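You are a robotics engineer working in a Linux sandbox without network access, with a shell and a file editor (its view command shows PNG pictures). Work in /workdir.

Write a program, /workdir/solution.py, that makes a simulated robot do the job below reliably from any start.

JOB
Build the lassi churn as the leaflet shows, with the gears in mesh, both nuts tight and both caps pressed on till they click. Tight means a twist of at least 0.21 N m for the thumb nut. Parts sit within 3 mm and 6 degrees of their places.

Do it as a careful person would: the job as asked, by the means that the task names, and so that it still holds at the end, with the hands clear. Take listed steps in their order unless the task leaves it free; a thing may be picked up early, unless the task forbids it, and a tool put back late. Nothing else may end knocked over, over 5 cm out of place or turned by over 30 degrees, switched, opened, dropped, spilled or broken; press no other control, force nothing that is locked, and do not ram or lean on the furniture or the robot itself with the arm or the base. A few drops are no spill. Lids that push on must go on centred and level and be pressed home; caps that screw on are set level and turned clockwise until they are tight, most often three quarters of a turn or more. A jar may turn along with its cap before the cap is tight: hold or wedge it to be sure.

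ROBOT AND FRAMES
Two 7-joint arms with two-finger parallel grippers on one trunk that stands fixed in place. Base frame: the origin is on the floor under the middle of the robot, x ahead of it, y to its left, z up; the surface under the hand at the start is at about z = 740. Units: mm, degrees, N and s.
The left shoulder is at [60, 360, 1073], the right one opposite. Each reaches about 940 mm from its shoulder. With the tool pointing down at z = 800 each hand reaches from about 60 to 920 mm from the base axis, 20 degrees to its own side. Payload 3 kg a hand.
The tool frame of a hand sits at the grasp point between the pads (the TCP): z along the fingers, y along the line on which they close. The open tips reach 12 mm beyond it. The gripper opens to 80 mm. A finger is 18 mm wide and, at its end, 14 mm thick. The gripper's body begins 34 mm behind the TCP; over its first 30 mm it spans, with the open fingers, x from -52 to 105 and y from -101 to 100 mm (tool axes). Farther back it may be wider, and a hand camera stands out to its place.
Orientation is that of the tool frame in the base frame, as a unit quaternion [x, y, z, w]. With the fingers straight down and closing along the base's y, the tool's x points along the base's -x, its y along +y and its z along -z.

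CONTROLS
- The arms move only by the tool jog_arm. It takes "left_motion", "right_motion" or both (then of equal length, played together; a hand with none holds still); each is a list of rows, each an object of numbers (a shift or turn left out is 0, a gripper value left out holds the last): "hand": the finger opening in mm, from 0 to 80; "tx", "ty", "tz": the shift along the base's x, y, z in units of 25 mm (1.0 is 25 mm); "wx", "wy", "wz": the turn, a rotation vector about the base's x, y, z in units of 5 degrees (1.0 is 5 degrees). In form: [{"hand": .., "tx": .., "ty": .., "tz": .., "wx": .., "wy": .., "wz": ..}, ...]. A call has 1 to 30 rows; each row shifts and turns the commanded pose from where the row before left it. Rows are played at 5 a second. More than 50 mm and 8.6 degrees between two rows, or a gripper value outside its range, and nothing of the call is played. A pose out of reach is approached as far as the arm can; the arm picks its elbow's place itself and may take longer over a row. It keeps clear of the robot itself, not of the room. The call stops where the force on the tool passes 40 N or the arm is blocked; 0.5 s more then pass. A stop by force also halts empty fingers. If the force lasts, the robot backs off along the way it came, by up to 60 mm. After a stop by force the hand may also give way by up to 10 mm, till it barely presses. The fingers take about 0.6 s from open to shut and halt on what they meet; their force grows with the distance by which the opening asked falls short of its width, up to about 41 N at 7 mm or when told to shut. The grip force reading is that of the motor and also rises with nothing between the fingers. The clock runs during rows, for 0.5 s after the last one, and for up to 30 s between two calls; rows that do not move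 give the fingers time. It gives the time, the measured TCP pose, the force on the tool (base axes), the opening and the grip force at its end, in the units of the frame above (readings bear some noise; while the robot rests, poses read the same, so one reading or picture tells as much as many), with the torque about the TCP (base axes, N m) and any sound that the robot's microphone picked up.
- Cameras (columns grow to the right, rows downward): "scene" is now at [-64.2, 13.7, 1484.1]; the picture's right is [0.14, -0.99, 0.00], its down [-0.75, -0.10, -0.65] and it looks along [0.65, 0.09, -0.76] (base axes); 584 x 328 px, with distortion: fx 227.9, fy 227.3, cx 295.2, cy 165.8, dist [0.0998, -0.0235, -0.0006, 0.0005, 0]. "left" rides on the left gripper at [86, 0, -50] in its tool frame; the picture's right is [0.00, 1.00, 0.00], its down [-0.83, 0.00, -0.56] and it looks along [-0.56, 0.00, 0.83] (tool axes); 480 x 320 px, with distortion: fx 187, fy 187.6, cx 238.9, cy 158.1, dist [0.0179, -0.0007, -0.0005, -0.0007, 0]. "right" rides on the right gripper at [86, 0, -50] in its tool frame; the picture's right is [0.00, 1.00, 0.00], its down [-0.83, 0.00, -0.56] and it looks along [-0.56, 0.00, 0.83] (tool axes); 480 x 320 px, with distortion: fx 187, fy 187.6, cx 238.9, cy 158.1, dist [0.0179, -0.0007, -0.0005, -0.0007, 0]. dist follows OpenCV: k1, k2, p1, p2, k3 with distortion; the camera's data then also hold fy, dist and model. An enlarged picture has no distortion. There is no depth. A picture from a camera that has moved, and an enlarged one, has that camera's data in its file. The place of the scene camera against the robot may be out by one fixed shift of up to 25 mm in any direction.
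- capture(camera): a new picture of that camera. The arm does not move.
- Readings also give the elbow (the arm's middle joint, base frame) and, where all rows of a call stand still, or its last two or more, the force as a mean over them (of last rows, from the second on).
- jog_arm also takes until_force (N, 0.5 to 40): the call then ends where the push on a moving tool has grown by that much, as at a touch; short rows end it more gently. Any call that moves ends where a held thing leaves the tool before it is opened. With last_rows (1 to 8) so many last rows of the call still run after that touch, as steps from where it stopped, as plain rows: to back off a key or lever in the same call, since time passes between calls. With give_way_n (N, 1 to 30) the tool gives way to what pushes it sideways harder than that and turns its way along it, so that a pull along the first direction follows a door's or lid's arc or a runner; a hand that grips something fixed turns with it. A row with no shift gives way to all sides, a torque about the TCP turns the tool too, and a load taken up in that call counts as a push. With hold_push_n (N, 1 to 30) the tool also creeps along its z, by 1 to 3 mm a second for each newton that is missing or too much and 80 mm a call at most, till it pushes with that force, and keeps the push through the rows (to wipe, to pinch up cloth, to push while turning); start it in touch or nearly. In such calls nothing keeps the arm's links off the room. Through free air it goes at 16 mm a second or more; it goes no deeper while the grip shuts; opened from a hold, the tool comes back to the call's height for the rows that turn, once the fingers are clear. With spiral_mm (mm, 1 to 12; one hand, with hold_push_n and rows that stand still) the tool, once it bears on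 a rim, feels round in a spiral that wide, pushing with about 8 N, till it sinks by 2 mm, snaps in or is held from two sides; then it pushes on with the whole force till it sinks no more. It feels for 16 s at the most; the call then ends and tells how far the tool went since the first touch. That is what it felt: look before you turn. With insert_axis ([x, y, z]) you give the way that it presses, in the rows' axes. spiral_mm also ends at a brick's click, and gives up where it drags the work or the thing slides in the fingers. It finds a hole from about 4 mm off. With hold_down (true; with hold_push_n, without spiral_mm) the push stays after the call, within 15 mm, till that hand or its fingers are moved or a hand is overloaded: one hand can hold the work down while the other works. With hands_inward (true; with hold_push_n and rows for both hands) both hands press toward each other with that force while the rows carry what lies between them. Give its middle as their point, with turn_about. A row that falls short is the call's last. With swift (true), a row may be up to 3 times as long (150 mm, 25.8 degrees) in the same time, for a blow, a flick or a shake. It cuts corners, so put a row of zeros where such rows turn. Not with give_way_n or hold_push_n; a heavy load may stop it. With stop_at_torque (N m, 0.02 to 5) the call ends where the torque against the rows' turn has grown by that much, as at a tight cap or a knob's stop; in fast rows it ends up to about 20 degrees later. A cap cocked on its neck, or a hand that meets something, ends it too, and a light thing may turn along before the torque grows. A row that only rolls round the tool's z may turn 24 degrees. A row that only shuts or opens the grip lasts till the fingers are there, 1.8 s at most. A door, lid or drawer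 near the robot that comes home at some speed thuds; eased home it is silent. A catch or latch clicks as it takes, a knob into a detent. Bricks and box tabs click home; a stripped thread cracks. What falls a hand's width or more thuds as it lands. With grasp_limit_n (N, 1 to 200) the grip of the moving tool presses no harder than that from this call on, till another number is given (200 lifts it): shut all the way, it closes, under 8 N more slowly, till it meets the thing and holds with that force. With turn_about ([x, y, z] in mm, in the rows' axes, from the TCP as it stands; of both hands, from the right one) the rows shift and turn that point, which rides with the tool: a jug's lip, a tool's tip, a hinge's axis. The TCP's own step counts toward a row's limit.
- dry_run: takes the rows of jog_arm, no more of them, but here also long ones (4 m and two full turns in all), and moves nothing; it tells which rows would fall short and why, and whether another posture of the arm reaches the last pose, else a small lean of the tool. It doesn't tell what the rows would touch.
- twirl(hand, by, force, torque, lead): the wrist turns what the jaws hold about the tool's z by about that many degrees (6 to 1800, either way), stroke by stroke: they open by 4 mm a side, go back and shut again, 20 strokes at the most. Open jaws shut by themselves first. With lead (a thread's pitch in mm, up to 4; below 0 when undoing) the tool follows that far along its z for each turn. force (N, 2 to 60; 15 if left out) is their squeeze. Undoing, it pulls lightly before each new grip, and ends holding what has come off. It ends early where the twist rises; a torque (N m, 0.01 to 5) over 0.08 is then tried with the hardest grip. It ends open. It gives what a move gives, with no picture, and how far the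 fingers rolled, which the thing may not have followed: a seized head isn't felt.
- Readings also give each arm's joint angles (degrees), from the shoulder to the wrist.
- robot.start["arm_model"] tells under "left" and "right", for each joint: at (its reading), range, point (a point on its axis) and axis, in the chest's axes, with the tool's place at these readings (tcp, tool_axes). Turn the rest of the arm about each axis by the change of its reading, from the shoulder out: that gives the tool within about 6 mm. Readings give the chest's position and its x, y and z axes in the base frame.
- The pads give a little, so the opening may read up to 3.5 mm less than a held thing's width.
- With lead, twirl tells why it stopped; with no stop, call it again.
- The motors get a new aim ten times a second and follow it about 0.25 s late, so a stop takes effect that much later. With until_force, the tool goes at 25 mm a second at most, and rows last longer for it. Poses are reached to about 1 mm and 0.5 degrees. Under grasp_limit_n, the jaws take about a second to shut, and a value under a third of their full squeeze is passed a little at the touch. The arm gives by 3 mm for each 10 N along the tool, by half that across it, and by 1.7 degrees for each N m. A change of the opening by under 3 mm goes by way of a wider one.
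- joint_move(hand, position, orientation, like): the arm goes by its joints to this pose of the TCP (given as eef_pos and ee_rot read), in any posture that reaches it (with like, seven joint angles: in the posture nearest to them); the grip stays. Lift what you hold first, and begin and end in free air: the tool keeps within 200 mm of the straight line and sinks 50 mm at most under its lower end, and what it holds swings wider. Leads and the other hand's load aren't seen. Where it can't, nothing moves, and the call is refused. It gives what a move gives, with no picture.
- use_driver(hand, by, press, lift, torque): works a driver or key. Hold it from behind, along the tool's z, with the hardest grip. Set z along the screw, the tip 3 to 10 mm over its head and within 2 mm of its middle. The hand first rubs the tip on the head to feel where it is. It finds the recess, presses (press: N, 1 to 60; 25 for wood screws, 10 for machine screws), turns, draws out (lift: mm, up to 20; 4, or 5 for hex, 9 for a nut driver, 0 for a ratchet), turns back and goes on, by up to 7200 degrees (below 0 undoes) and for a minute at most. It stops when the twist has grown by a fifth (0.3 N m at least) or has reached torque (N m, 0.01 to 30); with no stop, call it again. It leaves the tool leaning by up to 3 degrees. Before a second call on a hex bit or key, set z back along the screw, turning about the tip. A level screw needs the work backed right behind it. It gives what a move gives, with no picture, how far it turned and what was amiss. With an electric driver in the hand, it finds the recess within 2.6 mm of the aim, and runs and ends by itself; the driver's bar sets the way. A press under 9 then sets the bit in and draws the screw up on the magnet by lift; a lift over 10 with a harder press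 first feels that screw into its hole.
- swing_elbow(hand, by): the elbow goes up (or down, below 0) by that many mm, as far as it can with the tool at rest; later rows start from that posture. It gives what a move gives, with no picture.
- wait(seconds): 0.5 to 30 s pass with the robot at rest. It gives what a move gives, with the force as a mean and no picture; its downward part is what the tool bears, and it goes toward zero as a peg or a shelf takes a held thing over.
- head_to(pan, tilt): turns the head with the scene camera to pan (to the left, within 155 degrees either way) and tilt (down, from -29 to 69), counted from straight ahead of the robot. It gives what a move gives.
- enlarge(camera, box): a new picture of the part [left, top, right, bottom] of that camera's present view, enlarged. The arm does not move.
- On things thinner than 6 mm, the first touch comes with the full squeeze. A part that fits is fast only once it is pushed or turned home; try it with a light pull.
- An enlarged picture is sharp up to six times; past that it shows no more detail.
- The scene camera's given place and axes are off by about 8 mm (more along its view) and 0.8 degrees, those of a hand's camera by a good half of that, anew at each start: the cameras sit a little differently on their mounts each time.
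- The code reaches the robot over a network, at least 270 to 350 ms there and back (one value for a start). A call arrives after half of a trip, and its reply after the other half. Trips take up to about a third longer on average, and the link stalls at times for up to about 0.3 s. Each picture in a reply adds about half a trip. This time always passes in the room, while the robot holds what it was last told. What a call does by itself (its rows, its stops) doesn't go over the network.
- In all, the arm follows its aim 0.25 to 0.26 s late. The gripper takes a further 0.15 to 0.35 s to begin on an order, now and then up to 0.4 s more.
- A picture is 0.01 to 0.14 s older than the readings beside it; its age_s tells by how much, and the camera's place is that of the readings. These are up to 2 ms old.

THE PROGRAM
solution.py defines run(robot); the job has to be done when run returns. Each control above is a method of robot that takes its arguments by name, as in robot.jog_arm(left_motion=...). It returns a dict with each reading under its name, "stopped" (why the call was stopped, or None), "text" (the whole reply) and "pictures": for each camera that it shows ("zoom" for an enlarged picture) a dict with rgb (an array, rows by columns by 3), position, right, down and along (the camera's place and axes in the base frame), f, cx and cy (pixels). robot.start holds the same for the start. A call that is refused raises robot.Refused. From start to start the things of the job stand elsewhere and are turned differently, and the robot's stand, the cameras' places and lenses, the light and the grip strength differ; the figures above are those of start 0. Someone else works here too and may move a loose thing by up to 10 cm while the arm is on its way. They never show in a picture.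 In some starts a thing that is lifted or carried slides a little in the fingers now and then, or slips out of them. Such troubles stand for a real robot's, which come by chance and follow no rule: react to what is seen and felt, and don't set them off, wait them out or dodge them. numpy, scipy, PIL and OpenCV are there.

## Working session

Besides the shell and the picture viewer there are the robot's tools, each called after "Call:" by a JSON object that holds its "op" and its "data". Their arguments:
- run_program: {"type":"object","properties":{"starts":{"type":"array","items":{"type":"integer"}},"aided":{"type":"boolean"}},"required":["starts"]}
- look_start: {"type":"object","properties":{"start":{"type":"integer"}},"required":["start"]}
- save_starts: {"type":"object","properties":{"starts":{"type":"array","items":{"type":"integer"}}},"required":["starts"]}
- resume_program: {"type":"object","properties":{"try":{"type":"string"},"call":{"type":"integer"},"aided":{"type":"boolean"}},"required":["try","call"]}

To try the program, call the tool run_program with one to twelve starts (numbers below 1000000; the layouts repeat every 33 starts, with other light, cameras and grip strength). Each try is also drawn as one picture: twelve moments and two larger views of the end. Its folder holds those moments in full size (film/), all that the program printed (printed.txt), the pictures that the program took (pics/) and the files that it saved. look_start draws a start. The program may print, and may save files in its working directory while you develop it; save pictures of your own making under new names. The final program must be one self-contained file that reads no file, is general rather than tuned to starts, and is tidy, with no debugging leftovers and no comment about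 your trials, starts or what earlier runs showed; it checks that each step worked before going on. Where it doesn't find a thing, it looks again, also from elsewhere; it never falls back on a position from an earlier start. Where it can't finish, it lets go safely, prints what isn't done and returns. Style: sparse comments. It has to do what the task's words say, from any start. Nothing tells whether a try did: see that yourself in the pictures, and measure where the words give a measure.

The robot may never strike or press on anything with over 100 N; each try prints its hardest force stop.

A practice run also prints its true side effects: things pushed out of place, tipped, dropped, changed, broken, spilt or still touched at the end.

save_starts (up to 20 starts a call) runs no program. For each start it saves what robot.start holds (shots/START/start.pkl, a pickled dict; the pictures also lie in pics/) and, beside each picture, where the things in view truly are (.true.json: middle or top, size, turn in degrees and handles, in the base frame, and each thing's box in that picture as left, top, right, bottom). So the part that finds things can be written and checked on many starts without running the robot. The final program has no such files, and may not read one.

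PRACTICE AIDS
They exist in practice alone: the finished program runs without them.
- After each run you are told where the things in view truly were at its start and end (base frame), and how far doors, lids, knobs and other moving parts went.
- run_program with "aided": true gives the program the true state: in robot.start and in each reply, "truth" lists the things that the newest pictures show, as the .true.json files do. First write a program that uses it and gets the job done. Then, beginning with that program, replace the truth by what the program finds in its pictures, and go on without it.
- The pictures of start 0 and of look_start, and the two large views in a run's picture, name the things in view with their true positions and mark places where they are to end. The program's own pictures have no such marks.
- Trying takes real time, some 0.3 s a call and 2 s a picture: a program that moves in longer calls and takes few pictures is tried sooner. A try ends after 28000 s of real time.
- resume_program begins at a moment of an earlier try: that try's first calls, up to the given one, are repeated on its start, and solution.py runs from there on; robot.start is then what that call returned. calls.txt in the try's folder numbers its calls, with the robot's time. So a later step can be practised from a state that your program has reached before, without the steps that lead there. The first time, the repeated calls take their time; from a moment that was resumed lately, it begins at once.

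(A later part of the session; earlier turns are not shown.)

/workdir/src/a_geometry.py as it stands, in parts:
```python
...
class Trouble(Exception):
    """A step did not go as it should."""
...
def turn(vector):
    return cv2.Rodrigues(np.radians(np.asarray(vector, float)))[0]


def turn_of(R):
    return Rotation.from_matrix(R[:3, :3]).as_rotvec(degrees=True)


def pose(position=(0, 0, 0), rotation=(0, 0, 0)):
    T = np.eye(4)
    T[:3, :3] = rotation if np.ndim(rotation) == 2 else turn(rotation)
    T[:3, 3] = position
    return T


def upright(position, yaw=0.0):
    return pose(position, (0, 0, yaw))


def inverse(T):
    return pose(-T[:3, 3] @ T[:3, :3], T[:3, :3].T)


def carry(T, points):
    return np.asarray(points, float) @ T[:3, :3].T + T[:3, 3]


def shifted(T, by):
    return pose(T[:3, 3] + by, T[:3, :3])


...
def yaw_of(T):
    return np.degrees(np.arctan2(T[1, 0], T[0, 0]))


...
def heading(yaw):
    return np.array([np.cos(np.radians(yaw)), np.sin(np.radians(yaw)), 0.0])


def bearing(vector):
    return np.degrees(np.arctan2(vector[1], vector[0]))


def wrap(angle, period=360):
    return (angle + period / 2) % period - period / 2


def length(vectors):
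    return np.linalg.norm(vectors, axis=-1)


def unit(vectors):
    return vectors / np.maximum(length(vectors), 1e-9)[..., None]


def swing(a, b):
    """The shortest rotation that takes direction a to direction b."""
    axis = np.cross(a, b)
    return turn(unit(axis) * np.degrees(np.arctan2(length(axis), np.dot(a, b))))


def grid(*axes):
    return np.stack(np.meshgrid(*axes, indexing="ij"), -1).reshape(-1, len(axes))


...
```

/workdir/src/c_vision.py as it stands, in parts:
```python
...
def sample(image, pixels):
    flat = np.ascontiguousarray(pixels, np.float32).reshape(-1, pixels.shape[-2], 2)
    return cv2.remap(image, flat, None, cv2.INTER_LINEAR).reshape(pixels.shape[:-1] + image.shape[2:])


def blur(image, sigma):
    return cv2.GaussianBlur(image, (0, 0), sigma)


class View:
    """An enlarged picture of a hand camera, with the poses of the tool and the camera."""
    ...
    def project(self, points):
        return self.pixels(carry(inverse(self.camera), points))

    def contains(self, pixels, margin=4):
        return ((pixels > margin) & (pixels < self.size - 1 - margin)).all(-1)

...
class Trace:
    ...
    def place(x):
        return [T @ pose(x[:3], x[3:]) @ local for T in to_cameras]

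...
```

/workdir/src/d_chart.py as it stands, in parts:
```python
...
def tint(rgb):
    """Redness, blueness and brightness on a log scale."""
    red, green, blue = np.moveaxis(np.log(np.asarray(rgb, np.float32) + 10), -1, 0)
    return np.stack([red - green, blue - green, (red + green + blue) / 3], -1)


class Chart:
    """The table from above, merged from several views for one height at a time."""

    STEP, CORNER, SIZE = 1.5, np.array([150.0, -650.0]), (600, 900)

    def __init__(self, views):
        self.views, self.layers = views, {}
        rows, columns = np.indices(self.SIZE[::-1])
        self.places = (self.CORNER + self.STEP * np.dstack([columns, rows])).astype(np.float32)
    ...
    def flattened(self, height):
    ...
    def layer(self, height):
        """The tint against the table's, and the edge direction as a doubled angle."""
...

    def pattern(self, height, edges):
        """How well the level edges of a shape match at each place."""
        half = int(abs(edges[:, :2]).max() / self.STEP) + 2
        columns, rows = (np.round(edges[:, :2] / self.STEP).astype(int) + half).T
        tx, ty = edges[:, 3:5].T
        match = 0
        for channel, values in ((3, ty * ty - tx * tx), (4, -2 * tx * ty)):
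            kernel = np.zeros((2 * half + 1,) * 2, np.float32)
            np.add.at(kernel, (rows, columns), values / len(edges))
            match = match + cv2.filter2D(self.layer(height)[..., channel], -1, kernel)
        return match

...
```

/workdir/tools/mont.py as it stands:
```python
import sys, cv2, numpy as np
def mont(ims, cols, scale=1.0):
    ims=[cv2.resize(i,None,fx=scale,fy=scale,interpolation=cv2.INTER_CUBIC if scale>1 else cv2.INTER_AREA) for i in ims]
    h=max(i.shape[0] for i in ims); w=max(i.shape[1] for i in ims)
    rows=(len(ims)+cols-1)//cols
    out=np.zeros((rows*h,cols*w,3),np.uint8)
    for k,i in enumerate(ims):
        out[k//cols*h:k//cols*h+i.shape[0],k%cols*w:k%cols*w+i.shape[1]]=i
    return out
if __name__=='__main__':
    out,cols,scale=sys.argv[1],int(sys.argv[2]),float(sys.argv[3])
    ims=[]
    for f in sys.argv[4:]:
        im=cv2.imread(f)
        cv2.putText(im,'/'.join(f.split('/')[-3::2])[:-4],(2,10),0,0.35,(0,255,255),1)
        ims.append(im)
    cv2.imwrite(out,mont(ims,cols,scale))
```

View /workdir/view/a.png

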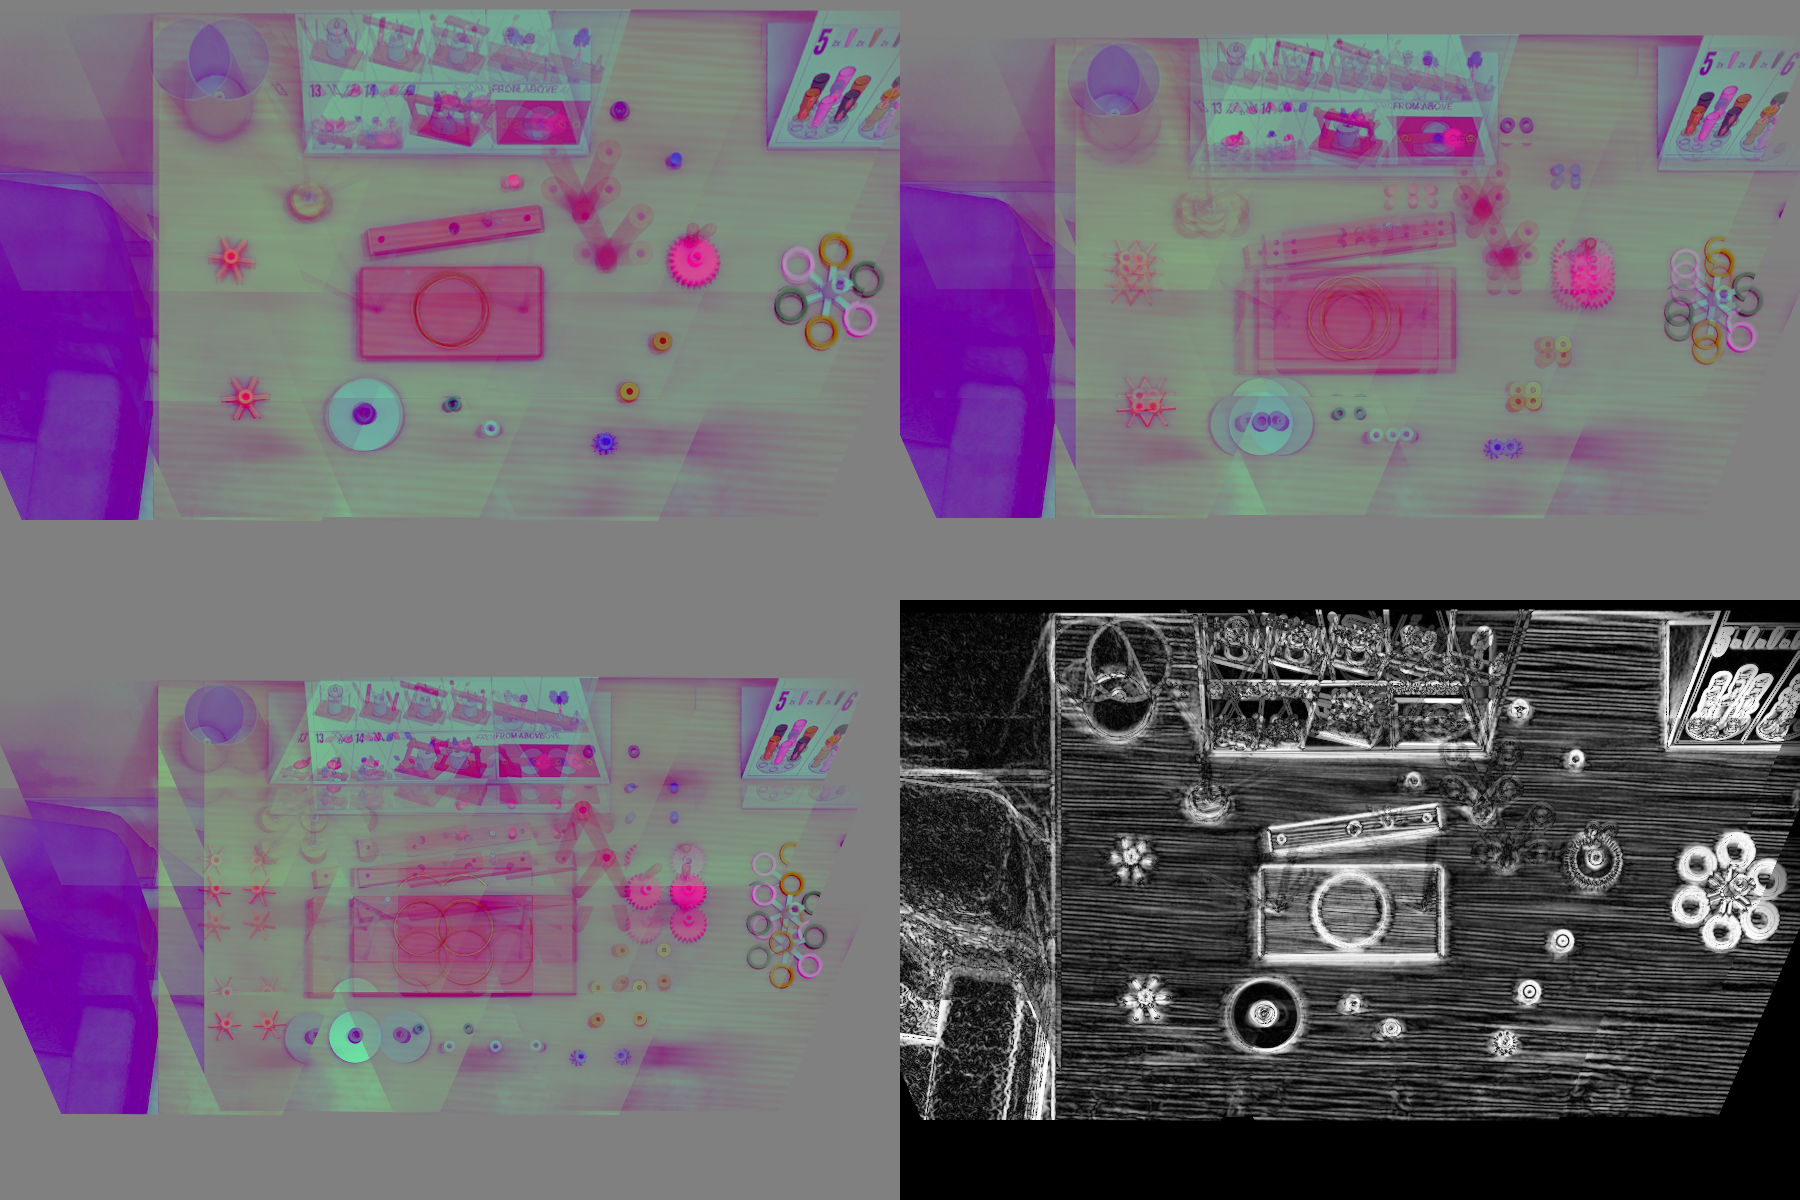

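```bash
cd /workdir && cat >> tools/common.py <<'EOF'
def surveys():
    for d,(ps,tr) in pickle.load(open('/workdir/view/surveys.pkl','rb')).items():
        yield d,[View(p,m,80) for p,m in ps],tr
EOF
cat > tools/t6.py <<'EOF'
exec(open('/workdir/tools/common.py').read())
from scipy.optimize import minimize
for d,vs,tr in surveys():
    c=Chart(vs); L=c.layer(14)
    pale=((L[...,1]-L[...,0]>0.22)&(L[...,2]>-.25)&(c.places[...,0]>750)&(c.places[...,1]>-250)).astype(np.uint8)
    pale=cv2.morphologyEx(pale,cv2.MORPH_CLOSE,np.ones((15,15)))
    n,lab,st,_=cv2.connectedComponentsWithStats(pale); k=1+st[1:,4].argmax()
    x0=150+1.5*st[k,0]; ys=c.places[:,0,1][lab[:,st[k,0]+8]==k]; y0=ys.mean()
    def ims(x,a):
        P=grid(np.arange(0,130,1.),np.arange(-190,190,1.5)); P=np.c_[x+P[:,0]*np.cos(np.radians(a)),y0+P[:,1],740+P[:,0]*np.sin(np.radians(a))].reshape(130,-1,3)
        out=[]
        for v in vs:
            px=v.project(P); m=v.contains(px)
            if m.mean()>.5:
                g=np.log(sample(v.rgb,px).mean(-1)+10).astype(np.float32); g=blur(g,1.5)-blur(g,8); out.append(g*cv2.erode(m.astype(np.uint8),np.ones((17,17))))
        return out
    def cost(p):
        o=np.array(ims(*p)); return -(o.sum(0)**2).sum()/(o**2).sum()/len(o)
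    best=min(((x0+dx,a) for dx in(0,8,16) for a in(45,55,65,75)),key=cost)
    r=minimize(cost,best,method='Nelder-Mead',options=dict(maxfev=30,initial_simplex=np.array(best)+[[0,0],[3,0],[0,3]]))
    near=sorted((round(np.hypot(max(r.x[0]-x,0),max(abs(y-y0)-210,0))),k) for k,x,y in tr)[:3]
    print(d,x0,ys.min(),ys.max(),r.x,round(r.fun,2),near,[ (round(r.x[0]-k[1]),k[1:],v) for k,v in tr.items() if k[0]=='bridge'])
EOF
python3 tools/t6.py
```

```text
runs/008_start0 829.5 83.5 272.5 [835.01  64.95] -0.51 [(44, 'pillar'), (50, 'shaft'), (84, 'pot')] [(116, (719.0, 81.0), 84.0)]
runs/008_start11 867.0 -188.0 178.0 [876.43  61.72] -0.8 [(88, 'pot'), (110, 'shaft'), (114, 'pillar')] [(132, (744.0, -29.0), 74.0)]
runs/008_start18 924.0 -185.0 232.0 [931.09  62.56] -0.84 [(55, 'shaft'), (74, 'crank'), (158, 'pot')] [(247, (684.0, 132.0), -179.0)]
runs/008_start5 873.0 -96.5 320.5 [875.57  59.95] -0.96 [(42, 'bridge'), (57, 'shaft'), (68, 'pinion')] [(42, (834.0, 127.0), 87.0)]
runs/009_start1 826.5 -135.5 281.5 [825.81  59.39] -0.91 [(50, 'shaft'), (92, 'pillar'), (103, 'spacer')] [(135, (691.0, 152.0), 81.0)]
runs/009_start10 828.0 -183.5 232.0 [827.4   59.61] -0.78 [(62, 'shaft'), (105, 'pinion'), (113, 'pillar')] [(134, (693.0, 101.0), 93.0)]
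runs/009_start12 826.5 -135.5 271.0 [826.55  58.99] -0.96 [(41, 'shaft'), (106, 'bridge'), (130, 'crank')] [(106, (721.0, 118.0), -89.0)]
runs/009_start13 828.0 41.5 377.5 [829.82  60.2 ] -0.78 [(22, 'spacer'), (44, 'pillar'), (44, 'shaft')] [(93, (737.0, 167.0), -88.0)]
runs/009_start14 831.0 -29.0 383.5 [831.75  60.48] -0.74 [(42, 'bush'), (78, 'shaft'), (88, 'nut')] [(118, (714.0, 157.0), -94.0)]
runs/009_start2 828.0 -134.0 281.5 [826.43  59.29] -0.9 [(38, 'pillar'), (115, 'crank'), (117, 'shaft')] [(124, (702.0, 41.0), -98.0)]
runs/009_start3 795.0 -131.0 -119.0 [831.77  59.82] -0.85 [(0, 'pillar'), (143, 'crank'), (152, 'shaft')] [(157, (675.0, 42.0), 79.0)]
runs/009_start4 826.5 2.5 328.0 [828.11  59.88] -0.74 [(57, 'pillar'), (77, 'shaft'), (84, 'bush')] [(105, (723.0, 114.0), -88.0)]
runs/009_start6 825.0 110.5 340.0 [824.74  59.34] -0.74 [(26, 'pot'), (37, 'pillar'), (91, 'bridge')] [(91, (734.0, 108.0), -90.0)]
runs/009_start7 826.5 -33.5 385.0 [830.12  60.28] -0.75 [(42, 'collar'), (48, 'shaft'), (76, 'nut')] [(95, (735.0, 175.0), -90.0)]
runs/009_start8 877.5 -236.0 172.0 [879.57  60.16] -0.84 [(59, 'shaft'), (95, 'bridge'), (95, 'pillar')] [(95, (785.0, -25.0), -90.0)]
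runs/009_start9 819.0 -182.0 236.5 [822.26  59.49] -0.91 [(51, 'collar'), (75, 'shaft'), (88, 'pillar')] [(116, (706.0, 17.0), -82.0)]
```

```bash
cd /workdir && python3 - <<'EOF'
s=open('src/d_chart.py').read()
a=s.index('    def pattern(self')
s=s[:a]+'''    def kernel_places(self, radius):
        half = int(radius / self.STEP) + 2
        rows, columns = np.indices((2 * half + 1,) * 2) - half
        return self.STEP * (columns + 1j * rows)

    def roundness(self, height, radii):
        """How well edges follow these circles around each place."""
        offset = self.kernel_places(max(radii))
        rings = sum(np.maximum(0, 1 - abs(abs(offset) - radius) / self.STEP) for radius in radii)
        kernel = rings / rings.sum() * np.exp(2j * np.angle(offset))
        layer = self.layer(height)
        return cv2.filter2D(layer[..., 3], -1, kernel.real) + cv2.filter2D(layer[..., 4], -1, kernel.imag)

    def colour(self, height, inner, outer):
        radius = abs(self.kernel_places(outer))
        band = (radius >= inner) & (radius <= outer)
        return cv2.filter2D(self.layer(height)[..., :3], -1, band / band.sum())

    def likeness(self, look):
        return self.roundness(look.height, look.circles) - look.mismatch(self.colour(look.height, *look.band))
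'''
s=s.replace('class Chart:','''class Look:
    """A part's upper face: its height, its circles, and its tint within a band of radii."""

    def __init__(self, height, circles, band, colour):
        self.height, self.circles, self.band, self.colour = height, circles, band, np.array(colour)

    def mismatch(self, colour):
        error = length((colour - self.colour) * [1, 1, 0.3])
        return 0.5 * (error / (0.1 + 0.7 * length(self.colour[:2]))) ** 2


LOOKS = {
    "base": Look(19, (53, 57), (10, 45), (0.22, -0.07, -0.4)),
    "pot": Look(88, (49,), (0, 45), (-0.11, 0.19, -0.46)),
    "lid": Look(9, (54,), (25, 50), (-0.13, 0.23, 0.28)),
    "crank": Look(9, (36,), (12, 32), (0.73, 0.1, -0.68)),
    "bridge": Look(14, (9,), (11, 16), (0.23, -0.1, -0.44)),
    "pillar": Look(112, (5, 14), (7, 13), (0.24, -0.13, -0.53)),
    "wheel": Look(19, (5, 11), (6, 10), (0.49, -0.24, -0.31)),
    "pinion": Look(19, (5, 11), (6, 13), (-0.36, 0.5, -0.55)),
    "shaft": Look(23, (8, 25), (10, 23), (0.04, -0.1, -0.06)),
    "nut": Look(14, (4.5, 14), (6, 13), (0.08, -0.5, -0.21)),
    "bush": Look(19, (5, 11.3), (6, 10), (-0.12, 0.21, 0.31)),
    "spacer": Look(12, (5, 10), (5, 9), (-0.48, -0.13, -0.46)),
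    "collar": Look(9, (5.5, 12), (6, 11), (-0.07, 0.16, -0.69)),
    "blue cap": Look(12, (9,), (0, 7), (-0.45, 0.6, -0.4)),
    "red cap": Look(12, (9,), (0, 7), (0.73, 0.1, -0.55)),
}


class Chart:''')
open('src/d_chart.py','w').write(s)
EOF
cat > tools/t7.py <<'EOF'
exec(open('/workdir/tools/common.py').read())
R={k:[] for k in LOOKS}
for d,vs,tr in surveys():
    c=Chart(vs)
    for k,look in LOOKS.items():
        m=c.likeness(look); good=[];bad=[]
        for i in range(4):
            j=np.unravel_index(m.argmax(),m.shape); p=c.places[j]; s=m[j]; m[length(c.places-p)<20]=-9
            dd,kk=min((length(p-q[1:]),q[0]) for q in tr)
            if kk==k and dd<6: good.append((s,dd))
            elif 'cap' in k and dd>25 and not good: good.append((s,0)); col=c.colour(look.height,*look.band)[j]; print(k,p,col,end=' ')
            else: bad.append((round(float(s),2),kk if dd<45 else tuple(p.astype(int).tolist()),d[-2:]))
        if len(good)<(2 if k in('wheel','nut','pillar') else 1): good.append((-1,0))
        R[k].append((min(g[0] for g in good),max(g[1] for g in good),bad[0]))
    print()
for k,v in R.items(): print(k,np.sort([a[0] for a in v])[[0,1,8]],round(max(a[1] for a in v),1),sorted([a[2] for a in v],key=lambda a:-a[0])[:4])
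EOF
time python3 tools/t7.py
```

```text
blue cap [ 544.5 -191. ] [-0.45  0.59 -0.44] red cap [ 667.5 -303.5] [ 0.7   0.13 -0.48] 
blue cap [ 835.5 -341. ] [-0.4   0.56 -0.43] red cap [ 388.5 -360.5] [ 0.63  0.15 -0.73] 
blue cap [ 741.  -408.5] [-0.41  0.57 -0.39] red cap [792.   41.5] [ 0.64  0.12 -0.53] 
blue cap [588.  -66.5] [-0.44  0.58 -0.41] red cap [790.5 -87.5] [ 0.71  0.13 -0.49] 
blue cap [ 438. -146.] [-0.45  0.59 -0.38] red cap [ 595.5 -246.5] [ 0.71  0.14 -0.58] 
blue cap [ 793.5 -131. ] [-0.45  0.58 -0.43] red cap [ 598.5 -393.5] [ 0.69  0.1  -0.58] 
blue cap [ 531.  -144.5] [-0.45  0.59 -0.43] red cap [ 421.5 -140. ] [ 0.7   0.15 -0.5 ] 
blue cap [618.  -90.5] [-0.41  0.57 -0.36] red cap [ 481.5 -111.5] [ 0.65  0.16 -0.43] 
blue cap [592.5 -38. ] [-0.43  0.57 -0.44] red cap [ 537.  -201.5] [ 0.7   0.14 -0.52] 
blue cap [ 564. -170.] [-0.41  0.58 -0.37] red cap [ 474.  -261.5] [ 0.68  0.15 -0.44] 
blue cap [ 802.5 -123.5] [-0.45  0.57 -0.46] red cap [ 727.5 -354.5] [ 0.73  0.1  -0.51] 
blue cap [780. 133.] [-0.42  0.56 -0.32] red cap [432. -35.] [ 0.67  0.16 -0.39] 
blue cap [616.5 -84.5] [-0.43  0.58 -0.36] red cap [ 625.5 -179. ] [ 0.67  0.14 -0.44] 
blue cap [ 627. -128.] [-0.42  0.57 -0.38] red cap [624.  257.5] [ 0.64  0.13 -0.44] 
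blue cap [ 820.5 -195.5] [-0.41  0.57 -0.46] red cap [ 549. -203.] [ 0.68  0.13 -0.49] 
blue cap [ 813.  -315.5] [-0.44  0.56 -0.52] red cap [780.  -69.5] [ 0.69  0.11 -0.47] 
base [0.86 0.86 0.88] 5.5 [(0.33, 'base', 't5'), (0.33, 'base', '12'), (0.32, 'base', 't6'), (0.31, 'base', '18')]
pot [0.89 0.89 0.92] 3.8 [(0.33, (415, 547), 't3'), (0.3, (409, 548), '10'), (0.25, (409, 524), '11'), (0.25, (441, 610), 't8')]
lid [0.87 0.88 0.92] 3.5 [(0.25, 'pot', '12'), (0.18, (945, 274), 't5'), (0.18, (949, 77), 't8'), (0.17, (573, -582), '13')]
crank [-1. -1. -1.] 5.9 [(0.61, 'crank', 't2'), (0.58, 'crank', '18'), (0.55, 'crank', '13'), (0.54, 'crank', '11')]
bridge [0.46 0.64 0.74] 3.5 [(0.76, 'wheel', 't1'), (0.76, 'wheel', '10'), (0.75, 'wheel', 't0'), (0.75, 'wheel', '13')]
pillar [0.48 0.64 0.77] 4.0 [(0.41, (625, -486), 't3'), (0.38, (607, -473), '18'), (0.38, (622, -488), '10'), (0.38, (624, -489), 't9')]
wheel [0.45 0.62 0.66] 4.9 [(0.63, (385, -357), '11'), (0.45, (592, -390), '10'), (0.43, (721, -351), 't3'), (0.38, (417, -138), '12')]
pinion [0.78 0.79 0.83] 4.3 [(0.55, 'bush', '12'), (0.55, 'bush', 't2'), (0.55, 'bush', 't8'), (0.54, 'bush', 't5')]
shaft [0.39 0.44 0.49] 4.5 [(0.32, 'nut', '18'), (0.31, 'nut', 't0'), (0.3, 'nut', 't2'), (0.29, 'nut', 't5')]
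nut [0.69 0.72 0.83] 3.0 [(0.42, (927, -531), '14'), (0.4, (925, -531), 't7'), (0.39, (921, -528), 't0'), (0.39, (922, -470), 't4')]
bush [0.62 0.86 0.93] 4.5 [(0.75, (717, -555), '18'), (0.69, (670, -609), 't8'), (0.67, (615, -504), 't0'), (0.67, (615, -506), '12')]
spacer [0.48 0.6  0.82] 3.6 [(0.51, (930, -537), 't4'), (0.5, (931, -471), 't2'), (0.49, (933, -471), 't1'), (0.49, (931, -476), 't7')]
collar [0.65 0.66 0.72] 5.1 [(0.51, 'lid', 't2'), (0.5, (981, -464), 't7'), (0.48, (982, -464), '14'), (0.47, (981, -468), '13')]
blue cap [0.83 0.84 0.86] 0 [(0.78, 'pinion', '18'), (0.76, 'pinion', 't0'), (0.76, 'pinion', '12'), (0.76, 'pinion', '13')]
red cap [0.74 0.79 0.86] 0 [(0.66, 'wheel', '13'), (0.65, 'crank', 't0'), (0.64, 'wheel', 't9'), (0.63, 'wheel', '11')]
real	1m2.115s
user	1m5.897s
sys	0m1.100s
```

```bash
cd /workdir && python3 - <<'EOF'
s=open('src/d_chart.py').read()
a=s.index('class Look:'); b=s.index('class Chart:')
s=s[:a]+'''class Look:
    """A part from above: how far it spreads, and its upper face's height, circles, and tint within a band."""

    def __init__(self, spread, height, circles, band, colour):
        self.spread, self.height, self.circles, self.band, self.colour = spread, height, circles, band, np.array(colour)

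    def mismatch(self, colour):
        error = length((colour - self.colour) * [1, 1, 0.3])
        return 0.5 * (error / (0.1 + 0.4 * length(self.colour[:2]))) ** 2


LOOKS = {
    "base": Look(150, 19, (53, 57), (10, 45), (0.22, -0.07, -0.4)),
    "pot": Look(50, 88, (49,), (0, 45), (-0.11, 0.19, -0.46)),
    "lid": Look(54, 9, (54,), (25, 50), (-0.13, 0.23, 0.28)),
    "crank": Look(39, 19, (5.5, 11), (7, 28), (0.72, 0.1, -0.68)),
    "wheel": Look(34, 19, (5, 11), (6, 10), (0.49, -0.24, -0.31)),
    "pinion": Look(18, 19, (5, 11), (6, 13), (-0.34, 0.48, -0.55)),
    "bridge": Look(128, 14, (9,), (11, 16), (0.23, -0.1, -0.44)),
    "pillar": Look(14, 112, (5, 14), (7, 13), (0.24, -0.13, -0.53)),
    "nut": Look(14, 14, (4.5, 14), (6, 13), (0.08, -0.5, -0.21)),
    "bush": Look(12, 19, (5, 11.3), (6, 10), (-0.12, 0.21, 0.31)),
    "spacer": Look(10, 12, (5, 10), (5, 9), (-0.48, -0.13, -0.46)),
    "blue cap": Look(9, 12, (9,), (0, 7), (-0.43, 0.57, -0.41)),
    "red cap": Look(9, 12, (9,), (0, 7), (0.68, 0.13, -0.5)),
    "collar": Look(12, 9, (5.5, 12), (6, 11), (-0.07, 0.16, -0.69)),
    "shaft": Look(25, 23, (8, 25), (10, 23), (0.04, -0.1, -0.06)),
}


'''+s[b:]
a=s.index('    def colour(self')
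s=s[:a]+'''    def around(self, image, inner, outer):
        radius = abs(self.kernel_places(outer))
        band = (radius >= inner) & (radius <= outer)
        return cv2.filter2D(image, -1, band / band.sum())

    def likeness(self, look):
        colour = self.layer(look.height)[..., :3]
        crowded = self.around(length(colour[..., :2]), look.spread + 6, look.spread + 16)
        return self.roundness(look.height, look.circles) - look.mismatch(self.around(colour, *look.band)) - 2 * crowded
'''
open('src/d_chart.py','w').write(s)
s=open('tools/t7.py').read()
s=s.replace("; col=c.colour(look.height,*look.band)[j]; print(k,p,col,end=' ')","").replace("    print()\n","")
open('tools/t7.py','w').write(s)
EOF
time python3 tools/t7.py
```

```text
base [0.73 0.75 0.81] 4.3 [(0.27, 'base', '12'), (0.26, 'base', 't1'), (0.26, 'base', '13'), (0.25, 'base', '11')]
pot [0.74 0.78 0.82] 3.8 [(0.09, (514, -534), 't7'), (0.07, (511, -539), '13'), (0.07, (513, -539), '14'), (0.05, (531, -561), 't4')]
lid [0.83 0.85 0.87] 3.5 [(-0.01, 'lid', '18'), (-0.02, 'lid', '10'), (-0.03, 'lid', 't0'), (-0.03, 'lid', 't1')]
crank [0.22 0.39 0.56] 5.5 [(-0.02, 'crank', '12'), (-0.06, 'crank', 't2'), (-0.08, 'crank', 't6'), (-0.09, 'crank', 't5')]
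wheel [0.41 0.45 0.57] 4.9 [(0.31, (387, -359), '11'), (0.22, (592, -390), '10'), (0.2, (721, -351), 't3'), (0.1, (417, -138), '12')]
pinion [0.71 0.72 0.77] 4.5 [(0.19, (736, -407), '18'), (0.11, (796, -123), 't3'), (0.07, (787, -131), '10'), (0.04, (433, -144), 't1')]
bridge [0.33 0.44 0.53] 3.5 [(0.64, 'wheel', '13'), (0.57, 'wheel', 't1'), (0.51, 'wheel', '10'), (0.47, 'wheel', '12')]
pillar [0.   0.23 0.53] 4.0 [(0.08, 'bush', 't3'), (0.06, 'wheel', '14'), (0.05, (843, -326), '11'), (0.04, (787, 229), 't5')]
nut [0.59 0.6  0.74] 3.0 [(-0.2, (733, -465), 't5'), (-0.22, (685, -411), '14'), (-0.23, (682, -515), 't1'), (-0.23, (592, -570), 't8')]
bush [0.45 0.83 0.9 ] 4.5 [(0.36, (772, -617), 't7'), (0.35, (717, -555), '18'), (0.35, (769, -620), '13'), (0.31, (616, -453), 't6')]
spacer [0.27 0.52 0.77] 3.6 [(-0.08, (997, -410), 't5'), (-0.09, (993, -582), 't7'), (-0.1, (933, -531), 't9'), (-0.11, (933, -531), '10')]
blue cap [0.8  0.8  0.83] 0 [(0.54, 'pinion', 't2'), (0.52, 'pinion', 't9'), (0.5, 'pinion', 't4'), (0.46, 'pinion', 't8')]
red cap [0.7  0.74 0.83] 0 [(0.09, 'wheel', '13'), (-0.12, 'wheel', 't9'), (-0.16, 'wheel', '11'), (-0.17, 'wheel', '10')]
collar [0.56 0.58 0.68] 5.1 [(0.25, (792, -612), 't4'), (0.25, (792, -611), 't6'), (0.08, (774, -557), '13'), (0.08, (774, -554), 't7')]
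shaft [0.29 0.29 0.35] 4.5 [(0.27, 'nut', '18'), (0.25, 'nut', 't0'), (0.24, 'nut', 't2'), (0.23, 'nut', 't5')]
real	1m7.926s
user	1m11.411s
sys	0m1.275s
```

```bash
cd /workdir && ls runs/009_start1 runs/009_start1/pics | head -30; cat runs/009_start1/calls.txt | head -8 | cut -c1-200; du -sh runs; df -h . | tail -1; python3 - <<'EOF'
import pickle
E=pickle.load(open('/workdir/runs/009_start1/pics.pkl','rb'))
print(E[-1]['state'].keys()); print({k:v for k,v in E[-1]['state'].items() if k!='truth'}); print({k:v for k,v in E[-1]['pic'].items() if k!='rgb'})
EOF
```

```text
runs/009_start1:
calls.txt
film
film.png
pics
pics.pkl
printed.txt
solution.py

runs/009_start1/pics:
000_left.json
000_left.png
000_right.json
000_right.png
000_scene.json
000_scene.png
002_zoom.json
002_zoom.png
003_zoom.json
003_zoom.png
004_zoom.json
004_zoom.png
005_zoom.json
005_zoom.png
008_zoom.json
008_zoom.png
009_zoom.json
009_zoom.png
011_zoom.json
011_zoom.png
1 1.9 s jog_arm
2 2.2 s enlarge
3 2.7 s enlarge
4 3.2 s enlarge
5 3.7 s enlarge
6 5.7 s jog_arm
7 6.1 s enlarge
8 6.6 s enlarge
328M	runs
/dev/vda        252G  1.8G   80G   3% /
dict_keys(['stopped', 'clock', 'left_eef_pos', 'left_ee_rot', 'left_ft_force', 'left_wrist_torque', 'left_opening', 'left_gripper_force', 'left_joint angles', 'left_elbow', 'right_eef_pos', 'right_ee_rot', 'right_ft_force', 'right_wrist_torque', 'right_opening', 'right_gripper_force', 'right_joint angles', 'right_elbow', "left joints allow a turn about the tool's z of", "right joints allow a turn about the tool's z of", 'chest position', 'chest axes', 'head pan, tilt', 'truth'])
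{'stopped': None, 'clock': 24.9, 'left_eef_pos': [390.7, 200.8, 1081.2], 'left_ee_rot': [0.0, 1.0, 0.0, 0.001], 'left_ft_force': [0.2, 0.4, -0.1], 'left_wrist_torque': [0.0, -0.02, 0.0], 'left_opening': 79.7, 'left_gripper_force': 0.1, 'left_joint angles': [26.4, -32.8, -0.7, 149.0, -0.4, 63.7, 26.0], 'left_elbow': [-30.1, 405.3, 1384.1], 'right_eef_pos': [389.6, -299.8, 1079.2], 'right_ee_rot': [0.002, 1.0, 0.001, 0.0], 'right_ft_force': [-0.8, -0.4, -0.1], 'right_wrist_torque': [0.0, -0.03, -0.01], 'right_opening': 79.7, 'right_gripper_force': 0.1, 'right_joint angles': [0.5, -39.8, 8.9, 153.7, 6.3, 65.9, 4.9], 'right_elbow': [-80.9, -346.8, 1367.5], "left joints allow a turn about the tool's z of": [290.0, -150.0], "right joints allow a turn about the tool's z of": [160.0, -270.0], 'chest position': [-0.6, 0.2, 1073.2], 'chest axes': [[1.0, 0.0, 0.0003], [0.0, 1.0, -0.0001], [-0.0003, 0.0001, 1.0]], 'head pan, tilt': [5.7, 48.5]}
{'position': array([ 304.9, -299.2, 1129.8]), 'right': array([ 0.0021,  1.    , -0.0023]), 'down': array([ 8.285e-01, -4.000e-04,  5.601e-01]), 'along': array([ 0.5601, -0.0031, -0.8284]), 'f': 302.8, 'cx': 237.7, 'cy': 252.0, 'age_s': 0.027}
```

```bash
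cd /workdir && python3 - <<'EOF'
s=open('src/d_chart.py').read()
s=s.replace('''    "wheel": Look(34''','''    "red cap": Look(9, 12, (9,), (0, 7), (0.68, 0.13, -0.5)),
    "wheel": Look(34''').replace('''(-0.43, 0.57, -0.41)),
    "red cap": Look(9, 12, (9,), (0, 7), (0.68, 0.13, -0.5)),
''','''(-0.43, 0.57, -0.41)),
''')
a=s.index('    def likeness')
s=s[:a]+'''    def likeness(self, look):
        colour = self.layer(look.height)[..., :3]
        crowded = self.around(length(colour[..., :2]), look.spread + 6, look.spread + 16) * (look.height < 30)
        return self.roundness(look.height, look.circles) - look.mismatch(self.around(colour, *look.band)) - 1.5 * crowded

    def board_yaw(self, centre, height, half_length, half_width):
        sides = grid(np.linspace(-half_length, half_length, 60), (-half_width, half_width)) @ [1, 1j]
        turns = np.exp(1j * np.radians(np.arange(180.0)))[:, None]
        points = (complex(*(centre - self.CORNER)) + turns * sides) / self.STEP
        seen = sample(self.layer(height)[..., 3:].copy(), np.dstack([points.real, points.imag])) @ [1, 1j]
        return float((seen / turns ** 2).real.mean(1).argmin())

    def find(self, kind, allowed):
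        """The pose of the likeliest part of this kind among the allowed places, and its likeness."""
        likeness = np.where(allowed, self.likeness(LOOKS[kind]), -9)
        best = np.unravel_index(likeness.argmax(), likeness.shape)
        centre, yaw = self.places[best], 0.0
        if kind in BOARDS:
            yaw = self.board_yaw(centre, 14, *BOARDS[kind])
        return upright((*centre, TABLE + (4 if kind == "shaft" else 0)), yaw), likeness[best]

    def leaflets(self):
        """Points on the leaflets, which lean back from a pale front edge behind the parts."""
        colour = self.layer(4)
        pale = np.clip((colour[..., 1] - colour[..., 0]) / 0.3, 0, 1) * (colour[..., 2] > -0.45)
        strip = cv2.blur(pale, (5, 15))
        step = strip - np.roll(strip, 7, 1)
        front = (step.sum(0) * (self.places[0, :, 0] > 650)).argmax()
        across = self.places[cv2.blur(strip, (1, 21))[:, front] > 0.35, 0, 1][::4]
        up, y = grid(np.arange(0.0, 300, 6), across).T
        return np.c_[self.places[0, front, 0] - 6 + 0.5 * up, y, TABLE + 0.87 * up]

    def clutter(self, height):
        """Places at this height through which no view sees the bare table."""
        seen, bare = np.zeros((2, *self.SIZE[::-1]), bool)
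        for wood, (rgb, weight) in zip(self.woods, self.flattened(height)):
            seen |= weight > 0
            bare |= (weight > 0) & (length((tint(rgb) - wood)[..., :2]) < 0.14)
        return cv2.erode((seen & ~bare).astype(np.uint8), np.ones((3, 3))) > 0
'''
s=s.replace('''

class Chart:''','''BOARDS = {"base": (135, 67.5), "bridge": (128, 18)}


class Chart:''',1)
open('src/d_chart.py','w').write(s)
EOF
cat > src/e_arm.py <<'EOF'


# ---------------------------------------------------------------- arms

DOWN = np.diag([-1.0, 1.0, -1.0])
PALM = 34.0


def tool_at(position, yaw, lean=0.0):
    return pose(position, turn((0, 0, yaw)) @ turn((0, -lean, 0)) @ DOWN)


def clearance(tool, opening, cloud):
    """The least distance from the hand to a cloud of points; below zero where they overlap."""
    local = carry(inverse(tool), cloud)
    local[:, 1] = abs(local[:, 1])
    local = local[(abs(local[:, 0]) < 150) & (local[:, 1] < 140)]
    gap = opening / 2
    boxes = np.array([[(-9.5, gap, -7), (9.5, gap + 15, 12)], [(-11, gap + 6, -34), (11, gap + 27, -7)],
                      [(-20, 0, -100), (20, 103, -PALM)], [(-32, 0, -100), (32, 75, -PALM)],
                      [(-53, 0, -80), (0, 17, -43)], [(0, 0, -100), (112, 15, -46)],
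                      [(-92, 0, -260), (92, 92, -107)]])
    outside = np.maximum(boxes[:, :1] - local, local - boxes[:, 1:])
    return (length(np.maximum(outside, 0)) + np.minimum(outside.max(-1), 0)).min(initial=30)


class Arm:
    def __init__(self, robot, side):
        self.robot, self.side = robot, side
        self.sign = 1 if side == "left" else -1
        self.shoulder = np.add(robot.start["chest position"], robot.start["arm_model"][side]["point"][1])
        self.rest = tool_at(self.shoulder + [270, 200 * self.sign, 10], 20 * self.sign)
        self.mount = MOUNT
        self.read(robot.start)
        self.aim = self.pose

    def read(self, reply):
        self.reply = reply
        self.pose = pose(reply[self.side + "_eef_pos"], Rotation.from_quat(reply[self.side + "_ee_rot"]).as_matrix())
        self.force = np.array(reply[self.side + "_ft_force"])
        self.opening = reply[self.side + "_opening"]
        self.joints = np.array(reply[self.side + "_joint angles"])

    def split(self, T):
        """Position, tilt and yaw, the yaw counted the way round that the wrist can turn."""
        tilt = swing(-UP, T[:3, 2])
        middle = bearing(T[:3, 3] - self.shoulder) - 45 * self.sign
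        return np.r_[T[:3, 3], turn_of(tilt)[:2], middle + wrap(yaw_of(tilt.T @ T[:3, :3] @ DOWN) - middle)]

    def twist(self, T):
        return self.split(T)[5] - bearing(T[:3, 3] - self.shoulder) + 45 * self.sign

    def stretch(self, T):
        flange = T[:3, 3] - 207 * T[:3, 2] - self.shoulder
        return length(flange - 88 * unit(flange - T[:3, 2] * (flange @ T[:3, 2])))

    def strain(self, T):
        """Zero for an easy pose, growing toward the limits of reach and wrist turn, and infinite past them."""
        stretch, twist = self.stretch(T), abs(self.twist(T))
        if not 235 < stretch < 708 or twist > 150:
            return np.inf
        return max(stretch - 660, 290 - stretch, 0) / 5 + (twist / 60) ** 2

    def within_reach(self, T):
        while self.stretch(T) > 708:
            T = shifted(T, 3 * heading(bearing(self.shoulder - T[:3, 3])))
        return T

    def path(self, *goals, speed=200.0, count=None):
        """Poses a row apart that lead through the goals, easing in and out of each leg."""
        poses, start = [], self.split(self.aim)
        for goal in goals:
            leg = self.split(goal) - start
            rows = max(5 * length(leg[:3]) / speed, length(leg[3:]) / 7.5, 1e-3)
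            if count or speed > 60 and rows > 1:
                pace = np.r_[0.5, np.ones(count - 2 if count else int(np.ceil(rows - 0.9))), 0.4]
            else:
                pace = np.ones(int(np.ceil(rows)))
            for x in start + np.cumsum(pace)[:, None] / pace.sum() * leg:
                poses.append(pose(x[:3], turn((*x[3:5], 0)) @ turn((0, 0, x[5])) @ DOWN))
            start = start + leg
        return poses

    def rows(self, poses, opening=None):
        rows = []
        for a, b in zip([self.aim] + poses, poses):
            steps = np.r_[(b - a)[:3, 3] / 25, turn_of(b[:3, :3] @ a[:3, :3].T) / 5]
            rows.append(dict(zip(("tx", "ty", "tz", "wx", "wy", "wz"), steps.tolist())))
            if opening is not None:
                rows[-1]["hand"] = float(np.clip(opening, 0, 80))
        return {self.side + "_motion": rows}

    def follow(self, poses, opening=None, **options):
        """Plays the poses; true if nothing stopped the hand."""
        for first in range(0, len(poses), 30):
            part = poses[first:first + 30]
            self.read(self.robot.jog_arm(**self.rows(part, opening), **options))
            self.aim = part[-1]
            if self.reply["stopped"] or "hold_push_n" in options or length((self.aim - self.pose)[:3, 3]) > 8:
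                note('   stop:', self.reply["stopped"], 'short', (self.aim - self.pose)[:3, 3], 'F', self.force)  #D
                self.aim = self.pose
                return False
        return True

    def move(self, *goals, speed=200.0, opening=None, **options):
        return self.follow(self.path(*goals, speed=speed), opening, **options)

    def grip(self, opening, **options):
        self.follow([self.aim], opening, **options)

    def work(self, control, **options):
        self.read(getattr(self.robot, control)(hand=self.side, **options))
        self.aim = self.pose

    def picture(self, box):
        reply = self.robot.enlarge(camera=self.side, box=[int(edge) for edge in box])
        view = View(reply["pictures"]["zoom"], self.mount, self.opening)
        log_view(self, view, reply)  #D
        if length(self.force[:2]) < 3:
            error = inverse(self.aim) @ view.tool
            self.aim = self.aim @ pose(0.4 * error[:3, 3], 0.4 * turn_of(error))
        return view

    def look(self, points, margin):
        """An enlarged picture of the points with a margin in mm around them."""
        local = carry(inverse(self.aim @ self.mount), np.reshape(points, (-1, 3)))
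        local = (local[:, None] + margin * np.r_[np.eye(3), -np.eye(3)]).reshape(-1, 3)
        size = np.array([480, 320])
        pixels = np.clip(187.3 * local[:, :2] / np.maximum(local[:, 2:], 5) + [239, 158], 0, size)
        half = size * max((np.ptp(pixels, axis=0) / size).max(), 1 / 6) / 2
        middle = np.clip((pixels.min(0) + pixels.max(0)) / 2, half, size - half)
        return self.picture(np.r_[middle - half, middle + half])


def move_both(arms, goals, opening=None):
    count = max(len(arm.path(goal)) for arm, goal in zip(arms, goals)) + 1
    paths = [arm.path(goal, count=count) for arm, goal in zip(arms, goals)]
    for first in range(0, count, 30):
        left, right = (arm.rows(poses[first:first + 30], opening) for arm, poses in zip(arms, paths))
        reply = arms[0].robot.jog_arm(**left, **right)
        for arm, poses in zip(arms, paths):
            arm.read(reply)
            arm.aim = arm.pose if reply["stopped"] else poses[:first + 30][-1]
        if reply["stopped"]:
            raise Trouble("the arms were stopped: " + reply["stopped"])
EOF
cat > tools/t8.py <<'EOF'
exec(open('/workdir/tools/common.py').read())
ims=[]
for d,vs,tr in surveys():
    c=Chart(vs); P=c.leaflets(); y=np.unique(P[:,1]); g=np.flatnonzero(np.diff(y)>7)
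    print(d,P[0,0],list(zip(y[np.r_[0,g+1]].tolist(),y[np.r_[g,-1]].tolist())))
    if len(ims)<4: ims.append((np.dstack([c.clutter(8),c.clutter(50),c.clutter(90)])*255).astype(np.uint8).transpose(1,0,2)[::-1,::-1].copy())
cv2.imwrite('view/a.png',mont(ims,2,.6))
EOF
python3 tools/t8.py
```

```text
runs/008_start0 829.5 [(-650.0, -404.0), (-132.5, -96.5), (-63.5, -39.5), (14.5, 266.5), (362.5, 464.5)]
runs/008_start11 879.0 [(-636.5, -510.5), (-230.0, 184.0), (209.5, 317.5)]
runs/008_start18 930.0 [(-650.0, -452.0), (-186.5, 227.5)]
runs/008_start5 882.0 [(-650.0, -356.0), (-101.0, 325.0)]
runs/009_start1 831.0 [(-650.0, -410.0), (-128.0, 292.0), (311.5, 317.5)]
runs/009_start10 832.5 [(-650.0, -452.0), (-183.5, 236.5), (332.5, 362.5)]
runs/009_start12 829.5 [(-650.0, -404.0), (-135.5, 278.5)]
runs/009_start13 831.0 [(-650.0, -308.0), (8.5, 380.5), (497.5, 521.5)]
runs/009_start14 834.0 [(-650.0, -308.0), (-30.5, 383.5), (506.5, 530.5)]
runs/009_start2 832.5 [(-650.0, -404.0), (-134.0, 280.0)]
runs/009_start3 835.5 [(-650.0, -452.0), (-183.5, 230.5), (289.0, 307.0), (332.5, 362.5)]
runs/009_start4 831.0 [(-650.0, -356.0), (-60.5, 329.5), (454.0, 490.0)]
runs/009_start6 828.0 [(-650.0, -356.0), (-78.5, -18.5), (25.0, 49.0), (94.0, 340.0), (434.5, 476.5)]
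runs/009_start7 831.0 [(-650.0, -308.0), (-35.0, 385.0), (511.0, 541.0)]
runs/009_start8 880.5 [(-650.0, -506.0), (-237.5, 176.5), (307.0, 355.0)]
runs/009_start9 823.5 [(-186.5, 239.5)]
```

View /workdir/view/a.png

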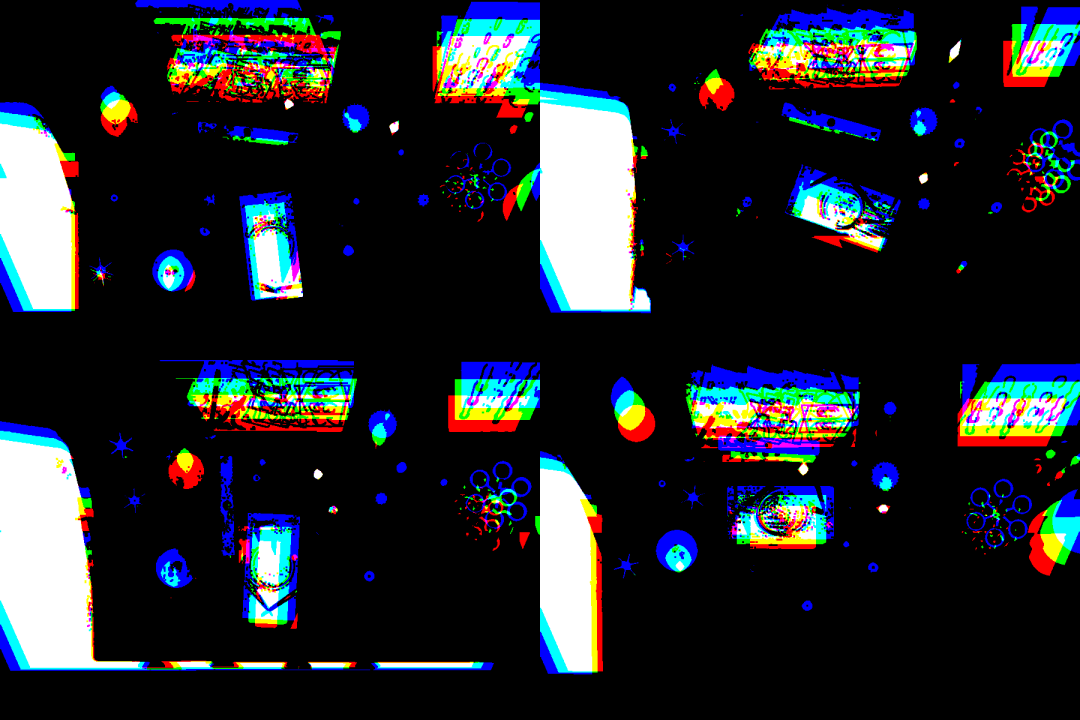

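```bash
cd /workdir && python3 - <<'EOF'
s=open('src/d_chart.py').read()
a=s.index('    def leaflets')
s=s[:a]+'''    def leaflets(self):
        """The middles of the pale front edges of the two leaflets that stand behind the parts."""
        colour = self.layer(4)
        strip = cv2.blur(np.clip((colour[..., 1] - colour[..., 0]) / 0.3, 0, 1) * (colour[..., 2] > -0.6), (5, 1))
        step = cv2.blur(strip - np.roll(strip, 6, 1) - 0.2, (1, round(LEAFLET / self.STEP)), borderType=cv2.BORDER_CONSTANT)
        step[self.places[..., 0] < 650] = -1
        edges = []
        while len(edges) < 2 and step.max() > 0.03:
            edges.append(self.places[np.unravel_index(step.argmax(), step.shape)])
            step[abs(self.places[..., 1] - edges[-1][1]) < LEAFLET] = -1
        return edges
'''
s=s.replace('BOARDS = {','LEAFLET = 420.0\nBOARDS = {')
open('src/d_chart.py','w').write(s)
EOF
cat > tools/t8.py <<'EOF'
exec(open('/workdir/tools/common.py').read())
for d,vs,tr in surveys():
    print(d,[(e[0],e[1]-210,e[1]+210) for e in np.array(Chart(vs).leaflets()).tolist()])
EOF
python3 tools/t8.py
```

```text
runs/008_start0 [(832.5, -824.0, -404.0), (835.5, -135.5, 284.5)]
runs/008_start11 [(883.5, -240.5, 179.5), (708.0, 488.5, 908.5)]
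runs/008_start18 [(936.0, -185.0, 235.0), (934.5, -860.0, -440.0)]
runs/008_start5 [(885.0, -98.0, 322.0), (891.0, -773.0, -353.0)]
runs/009_start1 [(835.5, -135.5, 284.5), (838.5, -827.0, -407.0)]
runs/009_start10 [(838.5, -185.0, 235.0), (838.5, -860.0, -440.0)]
runs/009_start12 [(834.0, -137.0, 283.0), (834.0, -825.5, -405.5)]
runs/009_start13 [(835.5, -35.0, 385.0), (835.5, -725.0, -305.0)]
runs/009_start14 [(838.5, -723.5, -303.5), (840.0, -33.5, 386.5)]
runs/009_start2 [(837.0, -135.5, 284.5), (838.5, -824.0, -404.0)]
runs/009_start3 [(841.5, -186.5, 233.5), (840.0, -860.0, -440.0)]
runs/009_start4 [(835.5, -83.0, 337.0), (835.5, -773.0, -353.0)]
runs/009_start6 [(834.0, -77.0, 343.0), (834.0, -773.0, -353.0)]
runs/009_start7 [(835.5, -32.0, 388.0), (838.5, -723.5, -303.5)]
runs/009_start8 [(886.5, -237.5, 182.5), (886.5, -860.0, -440.0)]
runs/009_start9 [(828.0, -182.0, 238.0), (838.5, -860.0, -440.0)]
```

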